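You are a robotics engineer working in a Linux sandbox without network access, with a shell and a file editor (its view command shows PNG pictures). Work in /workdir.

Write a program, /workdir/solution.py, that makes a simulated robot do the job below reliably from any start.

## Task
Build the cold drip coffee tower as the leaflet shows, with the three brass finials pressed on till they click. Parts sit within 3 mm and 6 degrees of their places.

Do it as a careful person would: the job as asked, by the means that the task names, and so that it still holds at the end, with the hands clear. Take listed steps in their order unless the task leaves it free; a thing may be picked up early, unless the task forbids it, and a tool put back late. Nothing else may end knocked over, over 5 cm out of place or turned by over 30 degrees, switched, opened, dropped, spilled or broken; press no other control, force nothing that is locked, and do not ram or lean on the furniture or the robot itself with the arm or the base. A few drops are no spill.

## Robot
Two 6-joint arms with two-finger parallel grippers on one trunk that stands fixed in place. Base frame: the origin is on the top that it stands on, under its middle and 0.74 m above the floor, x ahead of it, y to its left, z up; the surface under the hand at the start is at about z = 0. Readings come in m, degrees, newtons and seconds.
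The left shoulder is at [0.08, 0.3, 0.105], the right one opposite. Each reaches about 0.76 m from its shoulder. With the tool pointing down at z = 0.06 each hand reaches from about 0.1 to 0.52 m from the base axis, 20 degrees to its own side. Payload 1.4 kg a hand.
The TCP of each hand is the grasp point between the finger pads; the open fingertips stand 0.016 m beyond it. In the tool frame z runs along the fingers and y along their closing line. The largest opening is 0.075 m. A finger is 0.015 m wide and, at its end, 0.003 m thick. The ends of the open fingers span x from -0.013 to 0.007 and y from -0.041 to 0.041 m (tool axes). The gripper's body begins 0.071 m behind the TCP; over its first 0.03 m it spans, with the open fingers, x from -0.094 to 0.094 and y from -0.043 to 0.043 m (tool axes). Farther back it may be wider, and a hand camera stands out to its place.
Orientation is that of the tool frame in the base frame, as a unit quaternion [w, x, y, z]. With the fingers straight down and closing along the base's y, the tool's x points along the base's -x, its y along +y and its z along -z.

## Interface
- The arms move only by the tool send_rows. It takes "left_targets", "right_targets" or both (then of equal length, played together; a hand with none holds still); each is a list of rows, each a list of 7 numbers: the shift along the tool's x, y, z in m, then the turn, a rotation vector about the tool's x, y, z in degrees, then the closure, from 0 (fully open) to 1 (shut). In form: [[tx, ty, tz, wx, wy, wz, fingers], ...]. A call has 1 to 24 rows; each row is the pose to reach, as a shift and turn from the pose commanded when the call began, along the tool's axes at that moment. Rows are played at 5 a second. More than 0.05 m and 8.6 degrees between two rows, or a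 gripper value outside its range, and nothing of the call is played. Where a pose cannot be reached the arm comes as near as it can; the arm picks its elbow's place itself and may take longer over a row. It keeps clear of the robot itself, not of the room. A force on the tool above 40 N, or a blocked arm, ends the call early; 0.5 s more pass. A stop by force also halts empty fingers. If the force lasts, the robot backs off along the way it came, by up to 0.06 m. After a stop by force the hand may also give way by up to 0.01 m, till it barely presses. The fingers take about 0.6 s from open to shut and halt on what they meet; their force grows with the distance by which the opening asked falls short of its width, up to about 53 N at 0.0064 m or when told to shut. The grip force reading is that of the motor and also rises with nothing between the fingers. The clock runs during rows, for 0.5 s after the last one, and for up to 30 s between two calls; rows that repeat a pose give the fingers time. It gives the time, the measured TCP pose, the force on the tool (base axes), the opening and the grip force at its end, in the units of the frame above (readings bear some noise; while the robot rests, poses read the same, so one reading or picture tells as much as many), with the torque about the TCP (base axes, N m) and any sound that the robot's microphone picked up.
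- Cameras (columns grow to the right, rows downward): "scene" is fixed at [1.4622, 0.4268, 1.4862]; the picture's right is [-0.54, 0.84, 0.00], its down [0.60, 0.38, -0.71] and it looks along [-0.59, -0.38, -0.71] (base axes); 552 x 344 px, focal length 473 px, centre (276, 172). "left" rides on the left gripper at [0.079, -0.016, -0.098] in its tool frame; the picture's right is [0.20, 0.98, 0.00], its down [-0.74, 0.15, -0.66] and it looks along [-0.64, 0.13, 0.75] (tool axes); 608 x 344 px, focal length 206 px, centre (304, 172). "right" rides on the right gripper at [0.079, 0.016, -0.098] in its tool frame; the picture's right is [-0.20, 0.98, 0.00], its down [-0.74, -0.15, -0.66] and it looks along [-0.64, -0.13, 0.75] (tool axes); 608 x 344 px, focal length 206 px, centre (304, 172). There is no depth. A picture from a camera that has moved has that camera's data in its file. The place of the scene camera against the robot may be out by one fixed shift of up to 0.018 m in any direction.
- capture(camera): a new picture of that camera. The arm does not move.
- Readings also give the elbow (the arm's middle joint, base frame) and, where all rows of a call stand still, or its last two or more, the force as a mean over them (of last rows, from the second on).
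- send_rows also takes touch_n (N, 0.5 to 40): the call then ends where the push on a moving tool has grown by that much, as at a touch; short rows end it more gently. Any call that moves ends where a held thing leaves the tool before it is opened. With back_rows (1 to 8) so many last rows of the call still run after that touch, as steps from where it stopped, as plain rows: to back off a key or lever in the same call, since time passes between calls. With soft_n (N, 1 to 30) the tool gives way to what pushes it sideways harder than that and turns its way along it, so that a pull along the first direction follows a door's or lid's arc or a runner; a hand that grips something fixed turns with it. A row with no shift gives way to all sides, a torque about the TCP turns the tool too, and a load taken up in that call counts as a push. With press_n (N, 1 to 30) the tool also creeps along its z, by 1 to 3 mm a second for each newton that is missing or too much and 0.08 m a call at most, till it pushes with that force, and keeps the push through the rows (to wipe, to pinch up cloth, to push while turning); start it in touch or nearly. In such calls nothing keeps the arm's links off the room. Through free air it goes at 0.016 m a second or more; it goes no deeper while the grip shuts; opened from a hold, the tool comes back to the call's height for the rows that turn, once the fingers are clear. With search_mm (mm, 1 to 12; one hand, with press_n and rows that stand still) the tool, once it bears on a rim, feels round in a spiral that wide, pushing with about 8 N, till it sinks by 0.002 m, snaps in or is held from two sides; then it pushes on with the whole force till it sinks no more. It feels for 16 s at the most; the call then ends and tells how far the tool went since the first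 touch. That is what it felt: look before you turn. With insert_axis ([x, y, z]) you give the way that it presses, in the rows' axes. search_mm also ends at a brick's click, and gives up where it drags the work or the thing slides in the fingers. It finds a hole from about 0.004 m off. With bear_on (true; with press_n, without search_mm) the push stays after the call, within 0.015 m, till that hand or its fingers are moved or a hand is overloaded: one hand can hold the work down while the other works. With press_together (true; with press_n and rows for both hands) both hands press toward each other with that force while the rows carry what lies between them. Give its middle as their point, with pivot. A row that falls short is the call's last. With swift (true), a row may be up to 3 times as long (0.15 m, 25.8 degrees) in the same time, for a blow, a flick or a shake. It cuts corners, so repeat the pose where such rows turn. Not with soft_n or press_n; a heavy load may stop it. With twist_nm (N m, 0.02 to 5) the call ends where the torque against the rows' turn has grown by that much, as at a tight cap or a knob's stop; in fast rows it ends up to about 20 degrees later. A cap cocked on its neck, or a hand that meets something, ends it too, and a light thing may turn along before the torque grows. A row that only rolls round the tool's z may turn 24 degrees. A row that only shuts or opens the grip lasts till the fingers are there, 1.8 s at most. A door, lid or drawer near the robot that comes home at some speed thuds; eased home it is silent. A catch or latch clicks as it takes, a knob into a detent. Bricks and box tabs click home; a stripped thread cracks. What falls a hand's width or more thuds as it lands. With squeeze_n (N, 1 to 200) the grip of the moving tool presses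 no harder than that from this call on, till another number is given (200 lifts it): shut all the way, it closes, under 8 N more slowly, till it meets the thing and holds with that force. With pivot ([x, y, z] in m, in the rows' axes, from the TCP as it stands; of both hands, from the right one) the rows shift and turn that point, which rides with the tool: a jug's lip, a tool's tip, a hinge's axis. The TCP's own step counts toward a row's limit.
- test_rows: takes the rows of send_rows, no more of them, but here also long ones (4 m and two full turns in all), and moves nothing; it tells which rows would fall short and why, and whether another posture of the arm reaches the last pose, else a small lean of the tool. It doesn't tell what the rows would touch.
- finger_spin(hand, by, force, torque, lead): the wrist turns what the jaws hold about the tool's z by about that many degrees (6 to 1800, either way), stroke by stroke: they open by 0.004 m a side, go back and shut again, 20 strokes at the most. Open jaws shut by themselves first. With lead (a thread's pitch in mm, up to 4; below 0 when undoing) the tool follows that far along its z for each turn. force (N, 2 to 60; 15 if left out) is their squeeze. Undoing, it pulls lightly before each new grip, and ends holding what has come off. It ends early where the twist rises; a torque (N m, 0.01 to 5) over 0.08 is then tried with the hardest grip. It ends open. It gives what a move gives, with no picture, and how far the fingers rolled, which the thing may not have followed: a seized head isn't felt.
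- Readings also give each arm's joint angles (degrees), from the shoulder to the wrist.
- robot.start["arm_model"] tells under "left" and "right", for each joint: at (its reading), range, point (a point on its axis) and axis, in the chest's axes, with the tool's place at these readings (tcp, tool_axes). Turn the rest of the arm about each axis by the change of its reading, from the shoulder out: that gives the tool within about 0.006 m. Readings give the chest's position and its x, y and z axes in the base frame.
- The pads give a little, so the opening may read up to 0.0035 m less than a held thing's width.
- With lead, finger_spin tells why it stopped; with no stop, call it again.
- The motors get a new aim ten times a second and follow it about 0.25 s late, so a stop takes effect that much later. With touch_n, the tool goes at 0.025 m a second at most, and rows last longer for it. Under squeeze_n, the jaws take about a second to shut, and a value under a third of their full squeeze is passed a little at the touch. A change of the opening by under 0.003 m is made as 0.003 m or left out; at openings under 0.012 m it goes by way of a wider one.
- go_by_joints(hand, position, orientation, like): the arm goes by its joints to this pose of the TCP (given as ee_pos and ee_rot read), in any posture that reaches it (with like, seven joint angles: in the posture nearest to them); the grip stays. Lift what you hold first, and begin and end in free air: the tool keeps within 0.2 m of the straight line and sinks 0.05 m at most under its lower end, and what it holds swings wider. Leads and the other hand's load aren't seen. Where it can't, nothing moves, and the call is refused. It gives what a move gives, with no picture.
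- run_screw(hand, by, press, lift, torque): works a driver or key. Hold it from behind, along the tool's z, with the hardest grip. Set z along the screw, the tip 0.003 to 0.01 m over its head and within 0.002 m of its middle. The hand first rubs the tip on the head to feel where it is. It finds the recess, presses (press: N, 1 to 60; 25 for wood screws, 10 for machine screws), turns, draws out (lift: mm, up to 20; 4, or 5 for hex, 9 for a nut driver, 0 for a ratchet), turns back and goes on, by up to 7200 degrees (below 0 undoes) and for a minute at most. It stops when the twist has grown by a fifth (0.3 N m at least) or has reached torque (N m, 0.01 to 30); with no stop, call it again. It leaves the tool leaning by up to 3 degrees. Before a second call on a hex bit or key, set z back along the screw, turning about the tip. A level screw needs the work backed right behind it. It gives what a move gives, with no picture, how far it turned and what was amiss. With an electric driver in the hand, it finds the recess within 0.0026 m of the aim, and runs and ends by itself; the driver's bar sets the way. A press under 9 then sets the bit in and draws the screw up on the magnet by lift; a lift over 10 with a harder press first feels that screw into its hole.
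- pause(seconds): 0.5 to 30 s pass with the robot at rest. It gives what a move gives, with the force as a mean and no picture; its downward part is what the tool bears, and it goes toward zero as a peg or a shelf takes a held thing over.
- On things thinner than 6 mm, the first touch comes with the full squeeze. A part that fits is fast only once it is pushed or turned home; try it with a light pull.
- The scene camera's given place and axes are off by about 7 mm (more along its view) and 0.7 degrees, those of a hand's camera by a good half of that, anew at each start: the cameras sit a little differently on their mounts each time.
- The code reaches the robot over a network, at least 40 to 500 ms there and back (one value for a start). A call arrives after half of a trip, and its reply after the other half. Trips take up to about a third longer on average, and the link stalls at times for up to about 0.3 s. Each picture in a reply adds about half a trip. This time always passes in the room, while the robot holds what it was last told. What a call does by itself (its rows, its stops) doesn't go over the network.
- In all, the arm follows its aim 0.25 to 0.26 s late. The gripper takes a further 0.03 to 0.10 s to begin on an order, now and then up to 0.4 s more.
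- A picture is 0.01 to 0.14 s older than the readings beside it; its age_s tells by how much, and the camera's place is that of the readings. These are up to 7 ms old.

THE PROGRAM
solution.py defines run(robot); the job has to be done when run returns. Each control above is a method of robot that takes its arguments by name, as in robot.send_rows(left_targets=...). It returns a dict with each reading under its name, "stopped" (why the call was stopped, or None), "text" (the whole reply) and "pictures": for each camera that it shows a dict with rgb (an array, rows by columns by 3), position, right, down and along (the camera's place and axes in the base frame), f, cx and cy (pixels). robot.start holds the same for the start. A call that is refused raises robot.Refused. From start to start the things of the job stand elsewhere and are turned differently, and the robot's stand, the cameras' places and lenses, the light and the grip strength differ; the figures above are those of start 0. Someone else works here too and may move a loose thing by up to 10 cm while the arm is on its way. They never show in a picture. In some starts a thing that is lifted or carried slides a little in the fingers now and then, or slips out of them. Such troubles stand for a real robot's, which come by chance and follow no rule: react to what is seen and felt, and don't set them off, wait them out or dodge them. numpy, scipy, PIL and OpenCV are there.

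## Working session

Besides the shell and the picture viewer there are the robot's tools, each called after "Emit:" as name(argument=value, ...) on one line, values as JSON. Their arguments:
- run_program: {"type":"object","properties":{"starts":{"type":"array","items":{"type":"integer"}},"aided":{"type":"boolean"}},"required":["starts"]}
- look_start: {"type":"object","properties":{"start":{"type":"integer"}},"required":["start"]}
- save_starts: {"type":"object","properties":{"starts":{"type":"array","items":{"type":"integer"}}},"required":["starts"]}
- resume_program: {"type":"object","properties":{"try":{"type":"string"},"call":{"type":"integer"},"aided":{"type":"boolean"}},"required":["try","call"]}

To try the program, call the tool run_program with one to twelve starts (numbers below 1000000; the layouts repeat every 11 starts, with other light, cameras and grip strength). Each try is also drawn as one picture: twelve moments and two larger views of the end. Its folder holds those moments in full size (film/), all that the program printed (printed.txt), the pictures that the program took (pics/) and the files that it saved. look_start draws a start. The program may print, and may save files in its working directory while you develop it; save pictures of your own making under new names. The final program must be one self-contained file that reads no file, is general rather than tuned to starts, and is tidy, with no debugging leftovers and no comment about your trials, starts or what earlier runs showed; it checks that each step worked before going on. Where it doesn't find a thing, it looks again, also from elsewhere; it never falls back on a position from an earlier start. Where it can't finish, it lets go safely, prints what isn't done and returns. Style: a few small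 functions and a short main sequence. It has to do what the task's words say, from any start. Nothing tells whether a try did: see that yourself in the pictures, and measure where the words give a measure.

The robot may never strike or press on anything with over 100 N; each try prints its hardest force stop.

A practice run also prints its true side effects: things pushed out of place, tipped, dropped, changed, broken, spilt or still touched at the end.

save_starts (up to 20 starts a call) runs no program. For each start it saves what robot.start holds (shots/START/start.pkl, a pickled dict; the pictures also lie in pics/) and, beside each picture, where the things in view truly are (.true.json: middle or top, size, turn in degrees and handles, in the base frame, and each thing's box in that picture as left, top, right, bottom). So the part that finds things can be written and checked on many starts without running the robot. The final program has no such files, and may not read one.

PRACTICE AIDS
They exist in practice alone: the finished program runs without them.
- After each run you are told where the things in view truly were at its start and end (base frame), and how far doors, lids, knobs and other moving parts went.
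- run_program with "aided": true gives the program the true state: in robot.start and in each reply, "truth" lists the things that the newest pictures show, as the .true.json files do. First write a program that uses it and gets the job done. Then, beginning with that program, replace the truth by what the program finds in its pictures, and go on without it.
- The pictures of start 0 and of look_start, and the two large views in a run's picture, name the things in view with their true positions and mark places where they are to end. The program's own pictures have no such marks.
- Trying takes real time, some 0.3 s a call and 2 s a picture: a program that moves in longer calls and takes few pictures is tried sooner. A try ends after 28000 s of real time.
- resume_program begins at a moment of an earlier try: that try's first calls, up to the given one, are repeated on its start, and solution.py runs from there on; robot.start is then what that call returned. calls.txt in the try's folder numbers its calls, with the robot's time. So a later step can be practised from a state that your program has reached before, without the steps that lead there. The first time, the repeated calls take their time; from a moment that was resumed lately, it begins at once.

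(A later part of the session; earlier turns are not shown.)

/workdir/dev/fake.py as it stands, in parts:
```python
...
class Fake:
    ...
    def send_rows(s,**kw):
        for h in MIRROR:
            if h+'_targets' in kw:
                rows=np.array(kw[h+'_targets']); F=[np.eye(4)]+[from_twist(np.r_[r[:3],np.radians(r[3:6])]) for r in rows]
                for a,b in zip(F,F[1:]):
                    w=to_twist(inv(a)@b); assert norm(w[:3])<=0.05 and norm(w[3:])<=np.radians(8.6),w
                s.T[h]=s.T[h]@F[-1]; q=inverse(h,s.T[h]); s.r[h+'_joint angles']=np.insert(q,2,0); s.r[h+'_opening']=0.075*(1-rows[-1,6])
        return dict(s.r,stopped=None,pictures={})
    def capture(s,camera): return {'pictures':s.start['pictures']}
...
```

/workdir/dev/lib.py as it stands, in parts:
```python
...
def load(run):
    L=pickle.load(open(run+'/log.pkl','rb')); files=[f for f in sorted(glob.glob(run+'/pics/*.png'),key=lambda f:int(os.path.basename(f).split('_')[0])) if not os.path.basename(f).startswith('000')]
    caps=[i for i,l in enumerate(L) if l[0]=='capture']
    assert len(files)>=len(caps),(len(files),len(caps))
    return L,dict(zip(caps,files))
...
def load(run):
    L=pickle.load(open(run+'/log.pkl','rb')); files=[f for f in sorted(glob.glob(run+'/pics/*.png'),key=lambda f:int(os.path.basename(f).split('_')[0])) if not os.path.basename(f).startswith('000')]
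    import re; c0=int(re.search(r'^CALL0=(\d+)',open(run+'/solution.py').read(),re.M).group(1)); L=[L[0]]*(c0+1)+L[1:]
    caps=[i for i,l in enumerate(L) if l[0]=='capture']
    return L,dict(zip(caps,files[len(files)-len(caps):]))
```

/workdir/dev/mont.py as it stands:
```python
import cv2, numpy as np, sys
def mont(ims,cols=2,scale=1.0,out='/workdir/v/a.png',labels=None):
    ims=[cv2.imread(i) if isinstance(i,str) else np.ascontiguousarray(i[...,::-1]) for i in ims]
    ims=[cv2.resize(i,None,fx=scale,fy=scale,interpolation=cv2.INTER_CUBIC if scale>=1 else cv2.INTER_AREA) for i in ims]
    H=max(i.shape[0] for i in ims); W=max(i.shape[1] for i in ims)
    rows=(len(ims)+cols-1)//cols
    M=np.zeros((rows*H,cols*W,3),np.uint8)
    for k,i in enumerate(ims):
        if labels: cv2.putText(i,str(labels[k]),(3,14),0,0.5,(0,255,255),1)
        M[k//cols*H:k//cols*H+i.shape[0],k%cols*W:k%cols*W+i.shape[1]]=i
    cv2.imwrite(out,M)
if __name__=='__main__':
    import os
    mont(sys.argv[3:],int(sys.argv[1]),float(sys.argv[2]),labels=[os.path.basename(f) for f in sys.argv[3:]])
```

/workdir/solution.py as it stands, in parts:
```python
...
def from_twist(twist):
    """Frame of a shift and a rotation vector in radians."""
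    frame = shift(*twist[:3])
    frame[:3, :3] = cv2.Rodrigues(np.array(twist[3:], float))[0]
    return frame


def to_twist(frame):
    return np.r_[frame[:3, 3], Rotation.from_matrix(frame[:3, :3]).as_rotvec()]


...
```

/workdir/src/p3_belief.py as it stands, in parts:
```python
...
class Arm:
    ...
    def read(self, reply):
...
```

Emit:
run_program(starts=[22,23,25,26,27,28,29,30], aided=true)

```text
start 22: the program ran to its end; ended at 1081 s after 756 calls; force stops 0; side effects: none; picture: runs/022_start22/film.png
truly, at the start (base frame, m): tower base middle [0.26, -0.222, 0.012], turned 88.0 degrees; drip dish middle [0.482, -0.194, 0.008], turned 124.0 degrees; small carafe middle [0.336, -0.058, 0.044], turned 60.0 degrees; white funnel middle [0.221, -0.066, 0.012], turned 111.0 degrees; pale post middle [0.345, -0.621, 0.091], turned 77.0 degrees; dark post middle [0.334, -0.67, 0.091], turned 77.0 degrees; pale post middle [0.297, -0.61, 0.091], turned 77.0 degrees; dark post middle [0.285, -0.659, 0.091], turned 77.0 degrees; pale post middle [0.248, -0.599, 0.091], turned 77.0 degrees; dark post middle [0.237, -0.647, 0.091], turned 77.0 degrees; tower shelf middle [0.448, -0.403, 0.006], turned 79.0 degrees; tower shelf middle [0.228, -0.442, 0.006], turned 87.0 degrees; coffee cylinder middle [0.463, -0.049, 0.048], turned 75.0 degrees; steel filter middle [0.334, 0.062, 0.031], turned 105.0 degrees; red spreader middle [0.189, 0.04, 0.01], turned 107.0 degrees; water globe middle [0.433, 0.149, 0.049], turned 73.0 degrees
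truly, at the end (base frame, m): tower base middle [0.279, -0.211, 0.012], turned 65.0 degrees; drip dish middle [0.294, -0.217, 0.027], turned 113.0 degrees; small carafe middle [0.297, -0.218, 0.066], turned 35.0 degrees; pale post middle [0.3, -0.286, 0.093], turned 111.0 degrees; dark post middle [0.232, -0.189, 0.23], turned -161.0 degrees; pale post middle [0.232, -0.19, 0.093], turned -146.0 degrees; dark post middle [0.349, -0.178, 0.23], turned 126.0 degrees; pale post middle [0.349, -0.179, 0.093], turned 111.0 degrees; dark post middle [0.3, -0.286, 0.23], turned 110.0 degrees; tower shelf middle [0.279, -0.211, 0.282], turned 65.0 degrees; tower shelf middle [0.295, -0.235, 0.155], turned -175.0 degrees; coffee cylinder middle [0.294, -0.218, 0.189], turned 98.0 degrees; steel filter middle [0.294, -0.218, 0.196], turned 81.0 degrees; red spreader middle [0.294, -0.217, 0.239], turned 53.0 degrees; water globe middle [0.294, -0.217, 0.321], turned 64.0 degrees; globe lid middle [0.294, -0.218, 0.372], turned 35.0 degrees
done; clicks 3
cpu 110 real 895

start 23: the program ran to its end; ended at 1020 s after 665 calls; force stops 0; side effects: none; picture: runs/022_start23/film.png
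truly, at the start (base frame, m): tower base middle [0.219, -0.272, 0.012], turned 81.0 degrees; drip dish middle [0.428, -0.171, 0.008], turned 99.0 degrees; small carafe middle [0.303, -0.104, 0.044], turned 74.0 degrees; white funnel middle [0.204, -0.096, 0.012], turned 115.0 degrees; pale post middle [0.241, -0.617, 0.091], turned 99.0 degrees; dark post middle [0.249, -0.667, 0.091], turned 99.0 degrees; pale post middle [0.191, -0.625, 0.091], turned 99.0 degrees; dark post middle [0.199, -0.675, 0.091], turned 99.0 degrees; pale post middle [0.142, -0.633, 0.091], turned 99.0 degrees; dark post middle [0.15, -0.683, 0.091], turned 99.0 degrees; tower shelf middle [0.403, -0.516, 0.006], turned 101.0 degrees; tower shelf middle [0.165, -0.475, 0.006], turned 93.0 degrees; coffee cylinder middle [0.436, 0.003, 0.048], turned 103.0 degrees; red spreader middle [0.189, 0.018, 0.01], turned 89.0 degrees; water globe middle [0.397, 0.11, 0.049], turned 104.0 degrees; drip needle middle [0.103, -0.691, 0.065], turned 99.0 degrees
truly, at the end (base frame, m): tower base middle [0.255, -0.255, 0.012], turned 59.0 degrees; drip dish middle [0.269, -0.263, 0.027], turned 176.0 degrees; small carafe middle [0.272, -0.262, 0.066], turned 30.0 degrees; pale post middle [0.268, -0.331, 0.093], turned 85.0 degrees; dark post middle [0.267, -0.331, 0.23], turned -136.0 degrees; pale post middle [0.211, -0.228, 0.093], turned 165.0 degrees; dark post middle [0.329, -0.23, 0.23], turned -122.0 degrees; pale post middle [0.329, -0.23, 0.093], turned -107.0 degrees; dark post middle [0.211, -0.228, 0.23], turned -91.0 degrees; tower shelf middle [0.269, -0.279, 0.282], turned 179.0 degrees; tower shelf middle [0.255, -0.254, 0.155], turned 59.0 degrees; coffee cylinder middle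 [0.27, -0.263, 0.189], turned 73.0 degrees; steel filter middle [0.27, -0.262, 0.196], turned 43.0 degrees; red spreader middle [0.27, -0.263, 0.239], turned 26.0 degrees; water globe middle [0.397, 0.11, 0.049], turned 104.0 degrees; globe lid middle [0.193, 0.134, 0.009], turned 58.0 degrees
FAILED globe Trouble('stopped in row 15 (right hand): the arm was blocked (forearm on something outside); the commanded pose is now the measured one')
cpu 103 real 826

start 25: the program ran to its end; ended at 1128 s after 732 calls; force stops 0; side effects: none; picture: runs/022_start25/film.png
truly, at the start (base frame, m): tower base middle [0.24, -0.267, 0.012], turned 101.0 degrees; drip dish middle [0.398, -0.137, 0.008], turned 84.0 degrees; small carafe middle [0.294, -0.092, 0.044], turned 98.0 degrees; white funnel middle [0.183, -0.113, 0.012], turned 79.0 degrees; pale post middle [0.359, -0.615, 0.091], turned 86.0 degrees; dark post middle [0.356, -0.664, 0.091], turned 86.0 degrees; pale post middle [0.31, -0.611, 0.091], turned 86.0 degrees; dark post middle [0.306, -0.661, 0.091], turned 86.0 degrees; pale post middle [0.26, -0.607, 0.091], turned 86.0 degrees; dark post middle [0.256, -0.657, 0.091], turned 86.0 degrees; tower shelf middle [0.411, -0.471, 0.006], turned 96.0 degrees; tower shelf middle [0.217, -0.481, 0.006], turned 90.0 degrees; coffee cylinder middle [0.391, 0.05, 0.048], turned 94.0 degrees; steel filter middle [0.298, 0.016, 0.031], turned 107.0 degrees; red spreader middle [0.146, 0.017, 0.01], turned 101.0 degrees; water globe middle [0.4, 0.15, 0.049], turned 82.0 degrees
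truly, at the end (base frame, m): tower base middle [0.278, -0.276, 0.012], turned 125.0 degrees; drip dish middle [0.292, -0.265, 0.027], turned 134.0 degrees; small carafe middle [0.294, -0.264, 0.066], turned 59.0 degrees; white funnel middle [0.295, -0.264, 0.114], turned 40.0 degrees; pale post middle [0.237, -0.306, 0.093], turned 141.0 degrees; dark post middle [0.237, -0.306, 0.23], turned 140.0 degrees; pale post middle [0.354, -0.294, 0.093], turned 126.0 degrees; dark post middle [0.285, -0.198, 0.23], turned 129.0 degrees; pale post middle [0.285, -0.199, 0.093], turned -145.0 degrees; dark post middle [0.354, -0.294, 0.23], turned 81.0 degrees; tower shelf middle [0.278, -0.275, 0.282], turned 126.0 degrees; tower shelf middle [0.278, -0.275, 0.155], turned 125.0 degrees; coffee cylinder middle [0.292, -0.266, 0.189], turned 55.0 degrees; steel filter middle [0.291, -0.266, 0.196], turned 69.0 degrees; red spreader middle [0.292, -0.266, 0.239], turned -57.0 degrees; water globe middle [0.292, -0.265, 0.321], turned 41.0 degrees
done; clicks 3
cpu 104 real 892

start 26: the program ran to its end; ended at 181 s after 58 calls; force stops 0; side effects: none; picture: runs/022_start26/film.png
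truly, at the start (base frame, m): tower base middle [0.253, -0.288, 0.012], turned 87.0 degrees; drip dish middle [0.451, -0.189, 0.008], turned 92.0 degrees; small carafe middle [0.277, -0.106, 0.044], turned 70.0 degrees; white funnel middle [0.159, -0.109, 0.012], turned 74.0 degrees; pale post middle [0.243, -0.641, 0.091], turned 96.0 degrees; dark post middle [0.248, -0.691, 0.091], turned 96.0 degrees; pale post middle [0.193, -0.646, 0.091], turned 96.0 degrees; dark post middle [0.198, -0.696, 0.091], turned 96.0 degrees; pale post middle [0.144, -0.651, 0.091], turned 96.0 degrees; dark post middle [0.148, -0.701, 0.091], turned 96.0 degrees; tower shelf middle [0.397, -0.514, 0.006], turned 84.0 degrees; tower shelf middle [0.19, -0.507, 0.006], turned 91.0 degrees; coffee cylinder middle [0.443, -0.058, 0.048], turned 75.0 degrees; steel filter middle [0.297, 0.019, 0.031], turned 65.0 degrees; red spreader middle [0.191, 0.018, 0.01], turned 71.0 degrees; water globe middle [0.408, 0.143, 0.049], turned 69.0 degrees
truly, at the end (base frame, m): tower base middle [0.253, -0.288, 0.012], turned 87.0 degrees; drip dish middle [0.451, -0.189, 0.008], turned 92.0 degrees; small carafe middle [0.277, -0.106, 0.044], turned 70.0 degrees; white funnel middle [0.159, -0.109, 0.012], turned 74.0 degrees; pale post middle [0.243, -0.641, 0.091], turned 96.0 degrees; dark post middle [0.248, -0.691, 0.091], turned 96.0 degrees; pale post middle [0.193, -0.646, 0.091], turned 96.0 degrees; dark post middle [0.198, -0.696, 0.091], turned 96.0 degrees; pale post middle [0.144, -0.651, 0.091], turned 96.0 degrees; dark post middle [0.148, -0.701, 0.091], turned 96.0 degrees; tower shelf middle [0.397, -0.514, 0.006], turned 84.0 degrees; tower shelf middle [0.19, -0.507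, 0.006], turned 91.0 degrees; coffee cylinder middle [0.443, -0.058, 0.048], turned 75.0 degrees; steel filter middle [0.297, 0.019, 0.031], turned 65.0 degrees; red spreader middle [0.191, 0.018, 0.01], turned 71.0 degrees; water globe middle [0.408, 0.143, 0.049], turned 69.0 degrees
FAILED None Refused('row 8 steps farther than a row can; nothing moved')
cpu 33 real 146

start 27: the program ran to its end; ended at 382 s after 236 calls; force stops 0; side effects: none; picture: runs/022_start27/film.png
truly, at the start (base frame, m): tower base middle [0.231, -0.28, 0.012], turned 100.0 degrees; drip dish middle [0.335, -0.112, 0.008], turned 84.0 degrees; pale post middle [0.164, -0.597, 0.091], turned 92.0 degrees; dark post middle [0.166, -0.647, 0.091], turned 92.0 degrees; pale post middle [0.114, -0.599, 0.091], turned 92.0 degrees; dark post middle [0.116, -0.649, 0.091], turned 92.0 degrees; pale post middle [0.064, -0.6, 0.091], turned 92.0 degrees; dark post middle [0.066, -0.65, 0.091], turned 92.0 degrees; tower shelf middle [0.299, -0.496, 0.006], turned 87.0 degrees; tower shelf middle [0.108, -0.475, 0.006], turned 90.0 degrees; coffee cylinder middle [0.314, -0.013, 0.048], turned 93.0 degrees; steel filter middle [0.21, 0.017, 0.031], turned 78.0 degrees; red spreader middle [0.1, -0.004, 0.01], turned 118.0 degrees; water globe middle [0.325, 0.098, 0.049], turned 62.0 degrees; globe lid middle [0.105, 0.079, 0.009], turned 90.0 degrees; drip needle middle [0.018, -0.653, 0.065], turned 92.0 degrees
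truly, at the end (base frame, m): tower base middle [0.265, -0.298, 0.012], turned 121.0 degrees; drip dish middle [0.28, -0.29, 0.027], turned 27.0 degrees; small carafe middle [0.282, -0.3, 0.059], turned 12.0 degrees; white funnel middle [0.332, -0.279, 0.051], turned 154.0 degrees; pale post middle [0.164, -0.597, 0.091], turned 92.0 degrees; dark post middle [0.166, -0.647, 0.091], turned 92.0 degrees; pale post middle [0.114, -0.599, 0.091], turned 92.0 degrees; dark post middle [0.116, -0.649, 0.091], turned 92.0 degrees; pale post middle [0.064, -0.6, 0.091], turned 92.0 degrees; dark post middle [0.066, -0.65, 0.091], turned 92.0 degrees; tower shelf middle [0.299, -0.496, 0.006], turned 87.0 degrees; tower shelf middle [0.108, -0.475, 0.006], turned 90.0 degrees; coffee cylinder middle [0.314, -0.013, 0.048], turned 93.0 degrees; steel filter middle [0.21, 0.017, 0.031], turned 78.0 degrees; red spreader middle [0.1, -0.004, 0.01], turned 118.0 degrees; water globe middle [0.325, 0.098, 0.049], turned 62.0 degrees
FAILED pale post 1 Refused('row 3 steps farther than a row can; nothing moved')
cpu 43 real 309

start 28: the program ran to its end; ended at 330 s after 233 calls; force stops 0; side effects: none; picture: runs/022_start28/film.png
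truly, at the start (base frame, m): tower base middle [0.305, -0.274, 0.012], turned 92.0 degrees; drip dish middle [0.394, -0.122, 0.008], turned 94.0 degrees; small carafe middle [0.291, -0.117, 0.044], turned 73.0 degrees; white funnel middle [0.199, -0.107, 0.012], turned 81.0 degrees; pale post middle [0.268, -0.6, 0.091], turned 92.0 degrees; dark post middle [0.27, -0.65, 0.091], turned 92.0 degrees; pale post middle [0.218, -0.602, 0.091], turned 92.0 degrees; dark post middle [0.22, -0.652, 0.091], turned 92.0 degrees; pale post middle [0.168, -0.604, 0.091], turned 92.0 degrees; dark post middle [0.17, -0.654, 0.091], turned 92.0 degrees; tower shelf middle [0.396, -0.493, 0.006], turned 93.0 degrees; tower shelf middle [0.184, -0.465, 0.006], turned 90.0 degrees; coffee cylinder middle [0.416, -0.024, 0.048], turned 101.0 degrees; steel filter middle [0.333, 0.008, 0.031], turned 97.0 degrees; red spreader middle [0.155, 0.013, 0.01], turned 110.0 degrees; water globe middle [0.395, 0.108, 0.049], turned 114.0 degrees
truly, at the end (base frame, m): tower base middle [0.305, -0.274, 0.012], turned 92.0 degrees; drip dish middle [0.322, -0.272, 0.027], turned 66.0 degrees; small carafe middle [0.323, -0.271, 0.066], turned 32.0 degrees; white funnel middle [0.323, -0.271, 0.114], turned 38.0 degrees; pale post middle [0.357, -0.331, 0.093], turned 94.0 degrees; dark post middle [0.27, -0.65, 0.091], turned 92.0 degrees; pale post middle [0.353, -0.213, 0.093], turned 136.0 degrees; dark post middle [0.22, -0.652, 0.091], turned 92.0 degrees; pale post middle [0.254, -0.276, 0.093], turned 168.0 degrees; dark post middle [0.17, -0.654, 0.091], turned 92.0 degrees; tower shelf middle [0.396, -0.493, 0.006], turned 93.0 degrees; tower shelf middle [0.225, -0.49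, 0.006], turned 100.0 degrees; coffee cylinder middle [0.416, -0.024, 0.048], turned 101.0 degrees; steel filter middle [0.333, 0.008, 0.031], turned 97.0 degrees; red spreader middle [0.155, 0.013, 0.01], turned 110.0 degrees; water globe middle [0.395, 0.108, 0.049], turned 114.0 degrees
FAILED lower shelf Slipped('stopped in row 6 (right hand): the held thing left the tool; the commanded pose is now the measured one')
cpu 40 real 277

start 29: the program ran to its end; ended at 349 s after 250 calls; force stops 0; side effects: none; picture: runs/022_start29/film.png
truly, at the start (base frame, m): tower base middle [0.26, -0.216, 0.012], turned 96.0 degrees; drip dish middle [0.404, -0.051, 0.008], turned 74.0 degrees; small carafe middle [0.438, -0.177, 0.044], turned 86.0 degrees; white funnel middle [0.19, -0.057, 0.012], turned 87.0 degrees; pale post middle [0.305, -0.578, 0.091], turned 120.0 degrees; dark post middle [0.33, -0.621, 0.091], turned 120.0 degrees; pale post middle [0.262, -0.603, 0.091], turned 120.0 degrees; dark post middle [0.287, -0.646, 0.091], turned 120.0 degrees; pale post middle [0.219, -0.628, 0.091], turned 120.0 degrees; dark post middle [0.244, -0.671, 0.091], turned 120.0 degrees; tower shelf middle [0.447, -0.346, 0.006], turned 83.0 degrees; tower shelf middle [0.226, -0.43, 0.006], turned 97.0 degrees; coffee cylinder middle [0.488, 0.07, 0.048], turned 94.0 degrees; steel filter middle [0.371, 0.051, 0.031], turned 117.0 degrees; red spreader middle [0.27, 0.026, 0.01], turned 60.0 degrees; water globe middle [0.47, 0.159, 0.049], turned 88.0 degrees
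truly, at the end (base frame, m): tower base middle [0.274, -0.207, 0.012], turned 76.0 degrees; drip dish middle [0.291, -0.21, 0.027], turned 31.0 degrees; small carafe middle [0.293, -0.208, 0.066], turned 87.0 degrees; white funnel middle [0.293, -0.208, 0.114], turned 43.0 degrees; pale post middle [0.309, -0.276, 0.093], turned 104.0 degrees; dark post middle [0.33, -0.621, 0.091], turned 120.0 degrees; pale post middle [0.338, -0.162, 0.093], turned -89.0 degrees; dark post middle [0.287, -0.646, 0.091], turned 120.0 degrees; pale post middle [0.225, -0.194, 0.093], turned -149.0 degrees; dark post middle [0.244, -0.671, 0.091], turned 120.0 degrees; tower shelf middle [0.447, -0.346, 0.006], turned 83.0 degrees; tower shelf middle [0.242, -0.441, 0.006], turned 96.0 degrees; coffee cylinder middle [0.488, 0.07, 0.048], turned 94.0 degrees; steel filter middle [0.371, 0.051, 0.031], turned 117.0 degrees; red spreader middle [0.27, 0.026, 0.01], turned 60.0 degrees; water globe middle [0.47, 0.159, 0.049], turned 88.0 degrees
FAILED lower shelf Slipped('stopped in row 4 (right hand): the held thing left the tool; the commanded pose is now the measured one')
cpu 45 real 305

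start 30: the program ran to its end; ended at 748 s after 510 calls; force stops 0; side effects: tower spreader is still touched; picture: runs/022_start30/film.png
truly, at the start (base frame, m): tower base middle [0.245, -0.266, 0.012], turned 95.0 degrees; drip dish middle [0.429, -0.214, 0.008], turned 107.0 degrees; small carafe middle [0.274, -0.114, 0.044], turned 106.0 degrees; white funnel middle [0.111, -0.158, 0.012], turned 81.0 degrees; pale post middle [0.354, -0.635, 0.091], turned 78.0 degrees; dark post middle [0.344, -0.684, 0.091], turned 78.0 degrees; pale post middle [0.305, -0.625, 0.091], turned 78.0 degrees; dark post middle [0.295, -0.673, 0.091], turned 78.0 degrees; pale post middle [0.257, -0.614, 0.091], turned 78.0 degrees; dark post middle [0.246, -0.663, 0.091], turned 78.0 degrees; tower shelf middle [0.42, -0.451, 0.006], turned 91.0 degrees; tower shelf middle [0.182, -0.468, 0.006], turned 99.0 degrees; coffee cylinder middle [0.435, -0.042, 0.048], turned 94.0 degrees; steel filter middle [0.319, 0.009, 0.031], turned 86.0 degrees; red spreader middle [0.102, -0.073, 0.01], turned 100.0 degrees; water globe middle [0.373, 0.141, 0.049], turned 112.0 degrees
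truly, at the end (base frame, m): tower base middle [0.29, -0.264, 0.012], turned 95.0 degrees; drip dish middle [0.307, -0.263, 0.027], turned 110.0 degrees; small carafe middle [0.309, -0.263, 0.066], turned 67.0 degrees; white funnel middle [0.309, -0.263, 0.114], turned 55.0 degrees; pale post middle [0.346, -0.318, 0.093], turned 94.0 degrees; dark post middle [0.344, -0.684, 0.091], turned 78.0 degrees; pale post middle [0.24, -0.268, 0.093], turned 140.0 degrees; dark post middle [0.295, -0.673, 0.091], turned 78.0 degrees; pale post middle [0.336, -0.201, 0.093], turned 139.0 degrees; dark post middle [0.246, -0.663, 0.091], turned 78.0 degrees; tower shelf middle [0.42, -0.451, 0.006], turned 91.0 degrees; tower shelf middle [0.317, -0.276, 0.155], turned -146.0 degrees; coffee cylinder middle [0.308, -0.263, 0.189], turned 65.0 degrees; steel filter middle [0.307, -0.263, 0.196], turned 43.0 degrees; red spreader middle [0.316, -0.266, 0.251], turned -53.0 degrees; water globe middle [0.373, 0.141, 0.049], turned 112.0 degrees
FAILED spreader Trouble('the spreader does not go in')
cpu 72 real 604
```

```bash
cd /workdir; f(){ echo "== $1"; grep -v "^  \|^<run\|Traceback" runs/022_start$1/say.txt | tail -$2 | cut -c1-190; }; f 23 5; f 26 3; grep -A12 Traceback runs/022_start26/say.txt | grep File; f 28 8; f 29 8; grep -h "heard" runs/022_start*/say.txt | sort | cut -d' ' -f4- | sort | uniq -c
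```

```text
== 23
[661 1004s 814r] clicked True
[661 1004s 814r] STEP globe
[662 1009s 817r] choose globe [54.      1.021   1.1256] [0.4003 0.095  0.    ]
[664 1019s 825r] STOPPED stopped in row 15 (right hand): the arm was blocked (forearm on something outside); the commanded pose is now the measured one

== 26
[56 176s 144r] survey ['filter'] [('rack', array([ 0.172, -0.72 ]), 5), ('leaflet', array([ 0.016, -0.685]), -6)]
Refused: row 8 steps farther than a row can; nothing moved

  File "solution.py", line 1544, in run
  File "solution.py", line 1107, in survey
  File "solution.py", line 1093, in sweep
  File "solution.py", line 1082, in look_at
== 28
[219 309s 266r] STEP lower shelf
[220 314s 268r] choose shelf [25.      1.129   1.1401] [ 0.1975 -0.4628  0.    ]
[223 320s 271r] pick 0.7 [ -2.6  -3.   32.2 -11.9   8.1   5.2]
[225 322s 272r] pick 0.6 [ 3.2 -1.7  9.6  1.3  3.2  0.1]
[229 326s 274r] closed 0.0359 [ 0.7 -0.4 -0.1  4.9 -2.1  2.1]
[231 328s 276r] lifted 0.0359 [0.61] [ -1.1  -1.   -2.5 -19.4  15.1  90.3]
[232 330s 277r] STOPPED stopped in row 6 (right hand): the held thing left the tool; the commanded pose is now the measured one

== 29
[236 328s 294r] STEP lower shelf
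[237 333s 296r] choose shelf [25.      0.9907  1.0416] [ 0.2304 -0.439   0.    ]
[241 341s 299r] pick 0.78 [-0.1 -1.4 32.8 -1.6 -4.4  1.2]
[243 342s 300r] pick 0.65 [-0.2  2.3  8.9  6.6  1.3 -5.3]
[246 345s 301r] closed 0.0351 [-0.7 -0.7  0.2 -1.7  5.1 -5.1]
[248 347s 303r] lifted 0.0351 [0.63] [ 1.4 -1.2 -1.3  1.9 -8.5  0.5]
[249 349s 304r] STOPPED stopped in row 4 (right hand): the held thing left the tool; the commanded pose is now the measured one

      9 TEXT heard: snap
```

```bash
cd /workdir; grep -v "^  \|^<run\|Traceback\|find" runs/022_start27/say.txt | sed -n '/STEP carafe/,$p' | cut -c1-150 | head -50
```

```text
[86 152s 147r] STEP carafe
[87 157s 148r] choose carafe [20.      1.1995  1.1972] [ 0.212  -0.0929  0.    ]
[90 163s 151r] pick 0.74 [ 0.2  1.3 31.6  0.1 -3.7 -9.6]
[92 164s 152r] pick 0.67 [ 0.1 -0.7 12.3 -1.5 -5.8  2.5]
[94 167s 153r] closed 0.0449 [-0.2  0.6 -0.   5.1  5.2  6.6]
[96 169s 155r] lifted 0.0449 [0.71] [ -0.5   0.9  -0.9  -3.6 -27.  -11.9]
[100 178s 163r] hover [0.66 0.79 0.62 0.58] [-1.4  3.5 26.1] 1.6 sd [0.4 0.3 0.3] lag [-0.2 -0.1 -0.3 -0.  -0.1  0.1]
[103 180s 165r] near [0.73 0.74 0.46 0.66] [ 0.1  0.  18.2] 0.4 sd [0.3 0.2 0.3] lag [ 0.  -0.2 -0.2 -0.3  0.1 -0.1]
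[106 182s 168r] down [0.73 0.66 0.48 0.7 ] [ 0.1 -0.2 -0.9] 0.3 sd [0.3 0.3 0.3] lag [ 0.3 -0.3  0.1 -0.5  0.2 -0.1]
[110 186s 170r] after [0.79 0.78 0.48 0.56] [-0.5 -0.4 -2.7] 0.7 sd [0.3 0.2 0.3] lag [-0.1  0.1 -0.4  0.4 -0.1 -0. ]
[110 186s 170r] STEP funnel
[111 191s 171r] choose funnel [20.      0.3918  1.1958] [ 0.0206 -0.1779  0.    ]
[115 201s 177r] pick 0.98 [  1.3  -1.1  32.2   5.7 -17.1  10.9]
[119 204s 179r] pick 0.97 [-3.7  7.2 14.3 21.2 16.2 -0.9]
[120 206s 179r] TEXT right hand out of reach, approached as far as the arm can: row 1 (row 1: the arm would meet the robot's body; short by 0.007 m an
[121 206s 179r] TEXT right hand out of reach, approached as far as the arm can: row 1 (row 1: the arm would meet the robot's body; short by 0.008 m an
[122 207s 180r] TEXT right hand out of reach, approached as far as the arm can: row 1 (row 1: the arm would meet the robot's body; short by 0.008 m an
[123 209s 181r] closed 0.0 [  8.1  -3.5   8.  -18.7 -27.4   0.1]
[133 225s 189r] choose funnel [10.      0.2258  1.1963] [ 0.0217 -0.1833  0.    ]
[137 235s 193r] pick 0.98 [ 18.7  12.4  73.7  49.9 -63.2   2.3]
[139 237s 195r] pick 1.0 [-1.6 -2.6 13.6 -1.2 -5.8 -2.3]
[143 242s 197r] closed 0.0516 [ 0.4  0.6  0.4  4.5 -8.1  0.1]
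[145 243s 198r] lifted 0.0516 [0.9] [ 0.3 -0.4 -0.2 -4.5  4.1  5.3]
[146 248s 202r] TEXT right hand out of reach, approached as far as the arm can: row 17 (row 17: joint 1 at its end (1 is at the shoulder); short by 0.
[151 260s 211r] hover [ nan 0.86 0.6   nan] [ 14.4 191.8 104.4] 24.6 sd [4.8 4.4 3.3] lag [-31.2 -13.2  25.1  11.  -11.5  -2.9]
[154 262s 215r] hover2 [ nan 0.84 0.65 0.11] [ 16.2 192.9 102.7] 24.0 sd [4.1 3.8 2.7] lag [-31.2 -13.2  25.1  11.  -11.5  -2.9]
[160 275s 224r] near [0.31 0.86 0.52 0.76] [-11.2   6.7  17.1] 3.1 sd [0.5 0.4 0.4] lag [-49.5  -7.1  12.8  18.4   8.  -25.5]
[165 278s 228r] near [0.29 0.8  0.29 0.62] [ 5.4 -1.5 16.1] 1.2 sd [0.4 0.3 0.4] lag [-48.3  -7.8  16.8  14.3   7.7 -24.4]
[170 281s 232r] near [0.39 0.84 0.43 0.71] [-7.  10.  15.8] 3.1 sd [0.4 0.3 0.4] lag [-49.4  -6.5  18.3  15.7   9.  -24.6]
[173 284s 236r] down [0.78 0.8  0.62 0.42] [-25.2  32.9   5.9] 9.8 sd [0.9 0.4 0.7] lag [-51.1  -7.6  20.   13.4  17.8 -27.1]
[184 308s 253r] near [0.27 0.8  0.58 0.06] [-8.   7.3 18.3] 3.4 sd [0.5 0.4 0.5] lag [-49.6  -6.5  12.5  18.2   8.1 -25.6]
[189 311s 257r] near [0.2  0.77 0.24 0.13] [ 7.6  0.5 15.5] 2.0 sd [0.5 0.4 0.5] lag [-48.6  -7.6  15.9  15.6   7.  -24.8]
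[194 314s 261r] near [0.18 0.84 0.58 0.27] [-0.8 -1.3 15.2] 0.7 sd [0.4 0.3 0.4] lag [-49.   -6.8  17.6  14.7   8.2 -24.3]
[197 317s 265r] down [0.16 0.81 0.2  0.14] [20.3  7.4  4.6] 4.4 sd [0.5 0.5 0.6] lag [-49.8  -7.6  19.1  17.8   6.1 -24.7]
[206 337s 281r] near [0.24 0.78 0.44 0.33] [-9.7  6.6 18.6] 3.6 sd [0.5 0.3 0.5] lag [-49.6  -6.8  12.5  18.2   8.3 -25.8]
[211 340s 285r] near [0.3  0.87 0.31 0.2 ] [10.3 -0.6 15.4] 1.8 sd [0.5 0.4 0.5] lag [-48.3  -7.6  16.3  15.1   6.9 -24.5]
[216 344s 289r] near [0.23 0.84 0.24 0.62] [-2.6  4.  15.8] 1.2 sd [0.4 0.3 0.4] lag [-49.4  -6.5  17.8  16.2   7.6 -24.5]
[219 347s 293r] down [0.21 0.72 0.55 0.64] [10.8  4.8 -7.7] 0.5 sd [0.4 0.4 0.5] lag [-49.9  -9.   18.7  17.3   7.3 -25.1]
[225 353s 297r] after [0.5  0.1  0.68 0.42] [ 0.  0. -0.] 0.0 sd [1. 1. 2.] lag [-46.7  -7.3  16.1  14.6   8.2 -22.7]
[225 353s 297r] STEP pale post 1
[226 358s 299r] choose pale post [25.      0.7694  1.0799] [ 0.0895 -0.6069  0.008 ]
[230 368s 303r] pick 0.0 [  17.4 -289.7  114.2 -396.8  190.1  377.7]

During handling of the above exception, another exception occurred:

Refused: row 3 steps farther than a row can; nothing moved
```

```bash
cd /workdir; export OMP_NUM_THREADS=1 OPENBLAS_NUM_THREADS=1; cat > /tmp/d.py <<'EOF'
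exec(open('/workdir/dev/lib.py').read())
ims=[]
for run,c in (('022_start28',231),('022_start29',248)):
    L,files=load('runs/'+run)
    for i in range(c-2,c+2):
        n,kw,r=L[i]
        if n=='send_rows': print(i,len(kw['right_targets']),r['right_ee_pos'],r['right_opening'],r['right_grip_force'],r['right_ft_force'],r['time_s'])
    print(np.array(L[c+1][1]['right_targets'])[:8].round(3))
    print(L[c+1][2]['text'][:200])
    ims+= [cv2.imread(files[c])[...,::-1], cv2.resize(cv2.imread(files[max(files)])[...,::-1],(608,344))]
mont(ims,2,1.3)
EOF
python3 /tmp/d.py
```

```text
229 2 [0.2328, -0.4701, 0.0216] 0.0359 57.9 [-0.5, 0.4, 1.9] 326.5
230 5 [0.2313, -0.4688, 0.0371] 0.0359 57.7 [-0.8, 0.7, -1.5] 328.1
232 24 [0.2964, -0.4776, 0.1186] 0.0 44.5 [0.3, 0.1, -3.3] 330.2
[[ -0.005   0.007  -0.006  -1.89   -0.891  -0.461   1.   ]
 [ -0.011   0.016  -0.013  -3.953  -2.108  -0.72    1.   ]
 [ -0.021   0.028  -0.025  -7.26   -4.051  -1.153   1.   ]
 [ -0.032   0.043  -0.042 -11.406  -6.473  -1.716   1.   ]
 [ -0.045   0.061  -0.067 -16.812  -9.616  -2.469   1.   ]
 [ -0.056   0.076  -0.092 -21.817 -12.514  -3.169   1.   ]
 [ -0.066   0.089  -0.12  -26.835 -15.414  -3.857   1.   ]
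 [ -0.075   0.1    -0.151 -32.28  -18.561  -4.572   1.   ]]
time_s: 330.2
left_ee_pos: [0.2546, 0.1845, 0.4402]
left_ee_rot: [0.534, 0.22, 0.803, -0.147]
left_ft_force: [0.2, -0.2, 0.0]
left_ft_torque: [0.0, 0.0, -0.02]
left_opening: 0.0124
left_grip_force: 0.
246 2 [0.2242, -0.4678, 0.0216] 0.0351 60.5 [0.9, -0.3, 1.5] 345.3
247 6 [0.2216, -0.465, 0.037] 0.0351 59.4 [-1.0, 1.8, -2.9] 347.1
249 24 [0.2704, -0.4803, 0.0969] 0.0 41.9 [-1.2, 0.7, -1.5] 348.9
[[ -0.011   0.001  -0.004  -0.269  -1.384  -1.646   1.   ]
 [ -0.028   0.002  -0.01   -0.432  -3.455  -3.802   1.   ]
 [ -0.047   0.004  -0.019  -0.636  -5.873  -6.318   1.   ]
 [ -0.073   0.008  -0.033  -0.941  -9.277  -9.836   1.   ]
 [ -0.105   0.015  -0.053  -1.357 -13.676 -14.334   1.   ]
 [ -0.133   0.025  -0.074  -1.768 -17.88  -18.558   1.   ]
 [ -0.159   0.036  -0.097  -2.187 -22.134 -22.745   1.   ]
 [ -0.181   0.047  -0.121  -2.585 -26.183 -26.636   1.   ]]
time_s: 348.9
left_ee_pos: [0.2561, 0.1852, 0.4418]
left_ee_rot: [0.538, 0.196, 0.805, -0.157]
left_ft_force: [0.2, -0.4, -0.7]
left_ft_torque: [-0.01, 0.03, 0.05]
left_opening: 0.0121
left_grip_force
```

View /workdir/v/a.png

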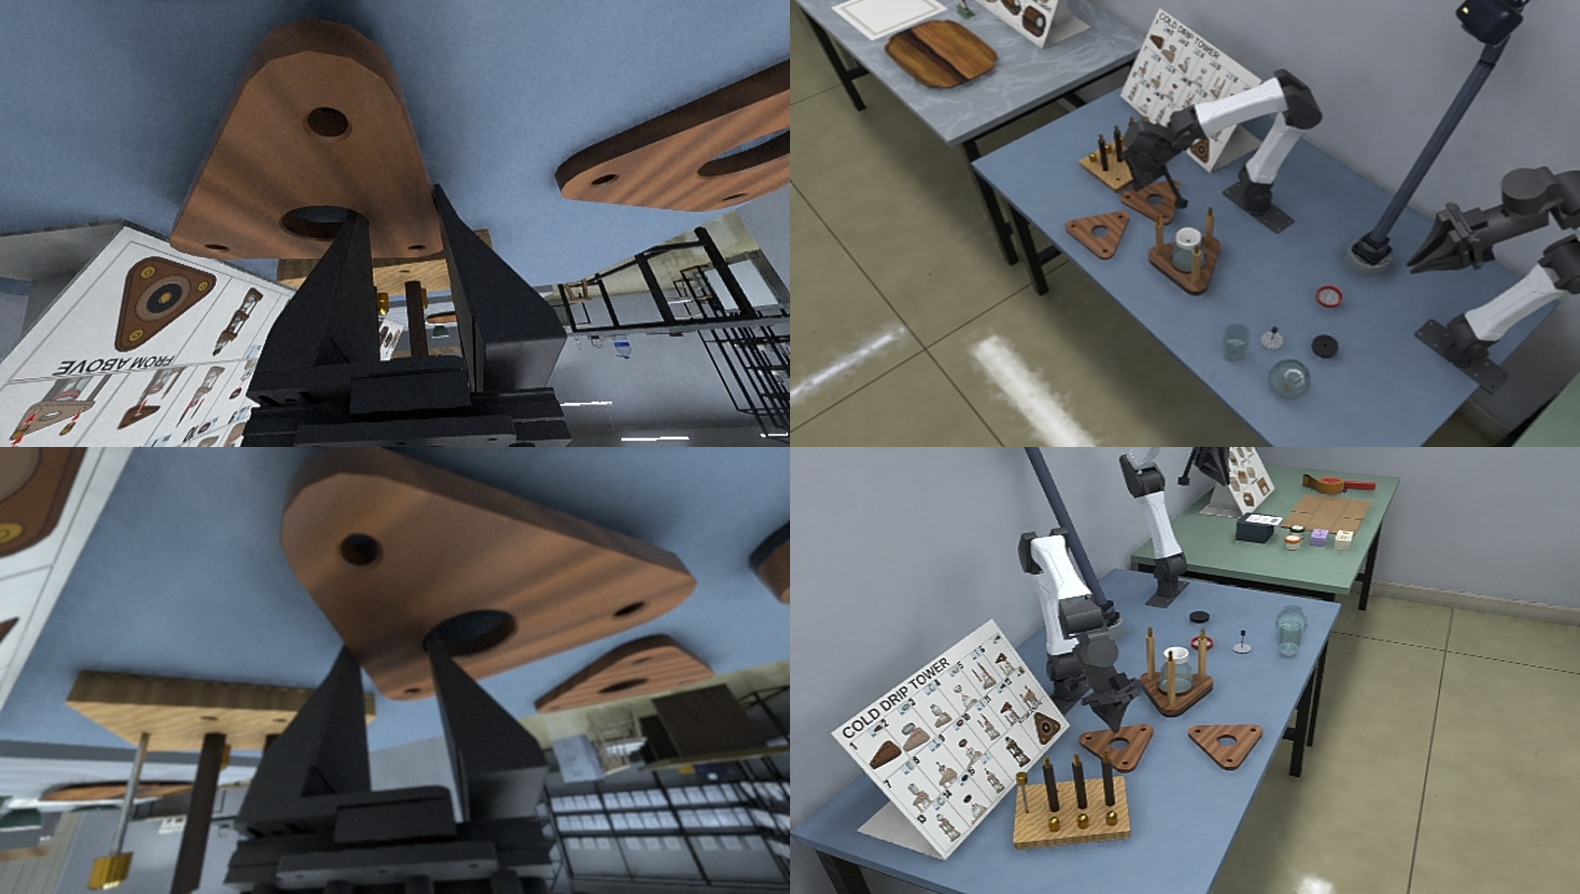

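```bash
cd /workdir; export OMP_NUM_THREADS=1 OPENBLAS_NUM_THREADS=1; cat > /tmp/d.py <<'EOF'
exec(open('/workdir/dev/lib.py').read())
L,files=load('runs/021_start13')
for i in range(638,642):
    n,kw,r=L[i]
    if n=='send_rows': print(i,len(kw['right_targets']),r['right_ee_pos'],r['right_opening'],r['time_s'])
L,files=load('runs/022_start29')
rows=L[249][1]['right_targets']
T=[np.eye(4)]+[from_twist(np.r_[r[:3],np.radians(r[3:6])]) for r in rows]
steps=[to_twist(inv(a)@b) for a,b in zip(T,T[1:])]
steps=[[*s[:3].tolist(),*np.degrees(s[3:]).tolist(),1.0] for s in steps][:8]
open('solution.py','w').write(f'''
def run(robot):
    for row in {steps!r}:
        for half in range(2):
            r=robot.send_rows(right_targets=[[v/2 for v in row[:6]]+[1.0]])
            print(r['time_s'],r['right_ee_pos'],r['right_opening'],r['right_grip_force'],r['stopped'])
            robot.capture(camera='right')
            if r['stopped']: return
''')
EOF
python3 /tmp/d.py
```

```text
638 2 [0.1607, -0.7373, 0.0489] 0.0204 969.6
639 6 [0.1609, -0.7363, 0.0646] 0.0204 971.5
641 24 [0.2241, -0.6654, 0.266] 0.0 975.1
```

Emit:
resume_program(try="022_start29", call=248, aided=true)

```text
start 29: the program ran to its end; ended at 350 s after 6 calls; force stops 0; side effects: none; picture: runs/023_start29/film.png
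truly, at the start (base frame, m): tower base middle [0.26, -0.216, 0.012], turned 96.0 degrees; drip dish middle [0.404, -0.051, 0.008], turned 74.0 degrees; small carafe middle [0.438, -0.177, 0.044], turned 86.0 degrees; white funnel middle [0.19, -0.057, 0.012], turned 87.0 degrees; pale post middle [0.305, -0.578, 0.091], turned 120.0 degrees; dark post middle [0.33, -0.621, 0.091], turned 120.0 degrees; pale post middle [0.262, -0.603, 0.091], turned 120.0 degrees; dark post middle [0.287, -0.646, 0.091], turned 120.0 degrees; pale post middle [0.219, -0.628, 0.091], turned 120.0 degrees; dark post middle [0.244, -0.671, 0.091], turned 120.0 degrees; tower shelf middle [0.447, -0.346, 0.006], turned 83.0 degrees; tower shelf middle [0.226, -0.43, 0.006], turned 97.0 degrees; coffee cylinder middle [0.488, 0.07, 0.048], turned 94.0 degrees; steel filter middle [0.371, 0.051, 0.031], turned 117.0 degrees; red spreader middle [0.27, 0.026, 0.01], turned 60.0 degrees; water globe middle [0.47, 0.159, 0.049], turned 88.0 degrees
truly, at the end (base frame, m): tower base middle [0.274, -0.207, 0.012], turned 76.0 degrees; drip dish middle [0.291, -0.21, 0.027], turned 31.0 degrees; small carafe middle [0.293, -0.208, 0.066], turned 87.0 degrees; white funnel middle [0.293, -0.208, 0.114], turned 43.0 degrees; pale post middle [0.309, -0.276, 0.093], turned 104.0 degrees; dark post middle [0.33, -0.621, 0.091], turned 120.0 degrees; pale post middle [0.338, -0.162, 0.093], turned -89.0 degrees; dark post middle [0.287, -0.646, 0.091], turned 120.0 degrees; pale post middle [0.225, -0.194, 0.093], turned -149.0 degrees; dark post middle [0.244, -0.671, 0.091], turned 120.0 degrees; tower shelf middle [0.447, -0.346, 0.006], turned 83.0 degrees; tower shelf middle [0.235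, -0.434, 0.006], turned 98.0 degrees; coffee cylinder middle [0.488, 0.07, 0.048], turned 94.0 degrees; steel filter middle [0.371, 0.051, 0.031], turned 117.0 degrees; red spreader middle [0.27, 0.026, 0.01], turned 60.0 degrees; water globe middle [0.47, 0.159, 0.049], turned 88.0 degrees
347.9 [0.226, -0.4672, 0.0422] 0.0351 59.4 None
348.8 [0.2291, -0.4675, 0.0453] 0.0351 59.4 None
349.9 [0.2373, -0.4716, 0.0546] 0.0 37.6 stopped in row 1 (right hand): the held thing left the tool; the commanded pose is now the measured one
```

```bash
cd /workdir; ls runs/023_start29/pics/*.png | tail -4; cat > /tmp/d.py <<'EOF'
exec(open('/workdir/dev/lib.py').read())
L,files=load('runs/022_start29')
fs=sorted(glob.glob('runs/023_start29/pics/*right.png'),key=lambda f:int(os.path.basename(f).split('_')[0]))[-3:]
mont([cv2.imread(f)[...,::-1] for f in [files[248]]+fs],2,1)
EOF
python3 /tmp/d.py
```

```text
runs/023_start29/pics/283_right.png
runs/023_start29/pics/285_right.png
runs/023_start29/pics/287_right.png
runs/023_start29/pics/289_right.png
```

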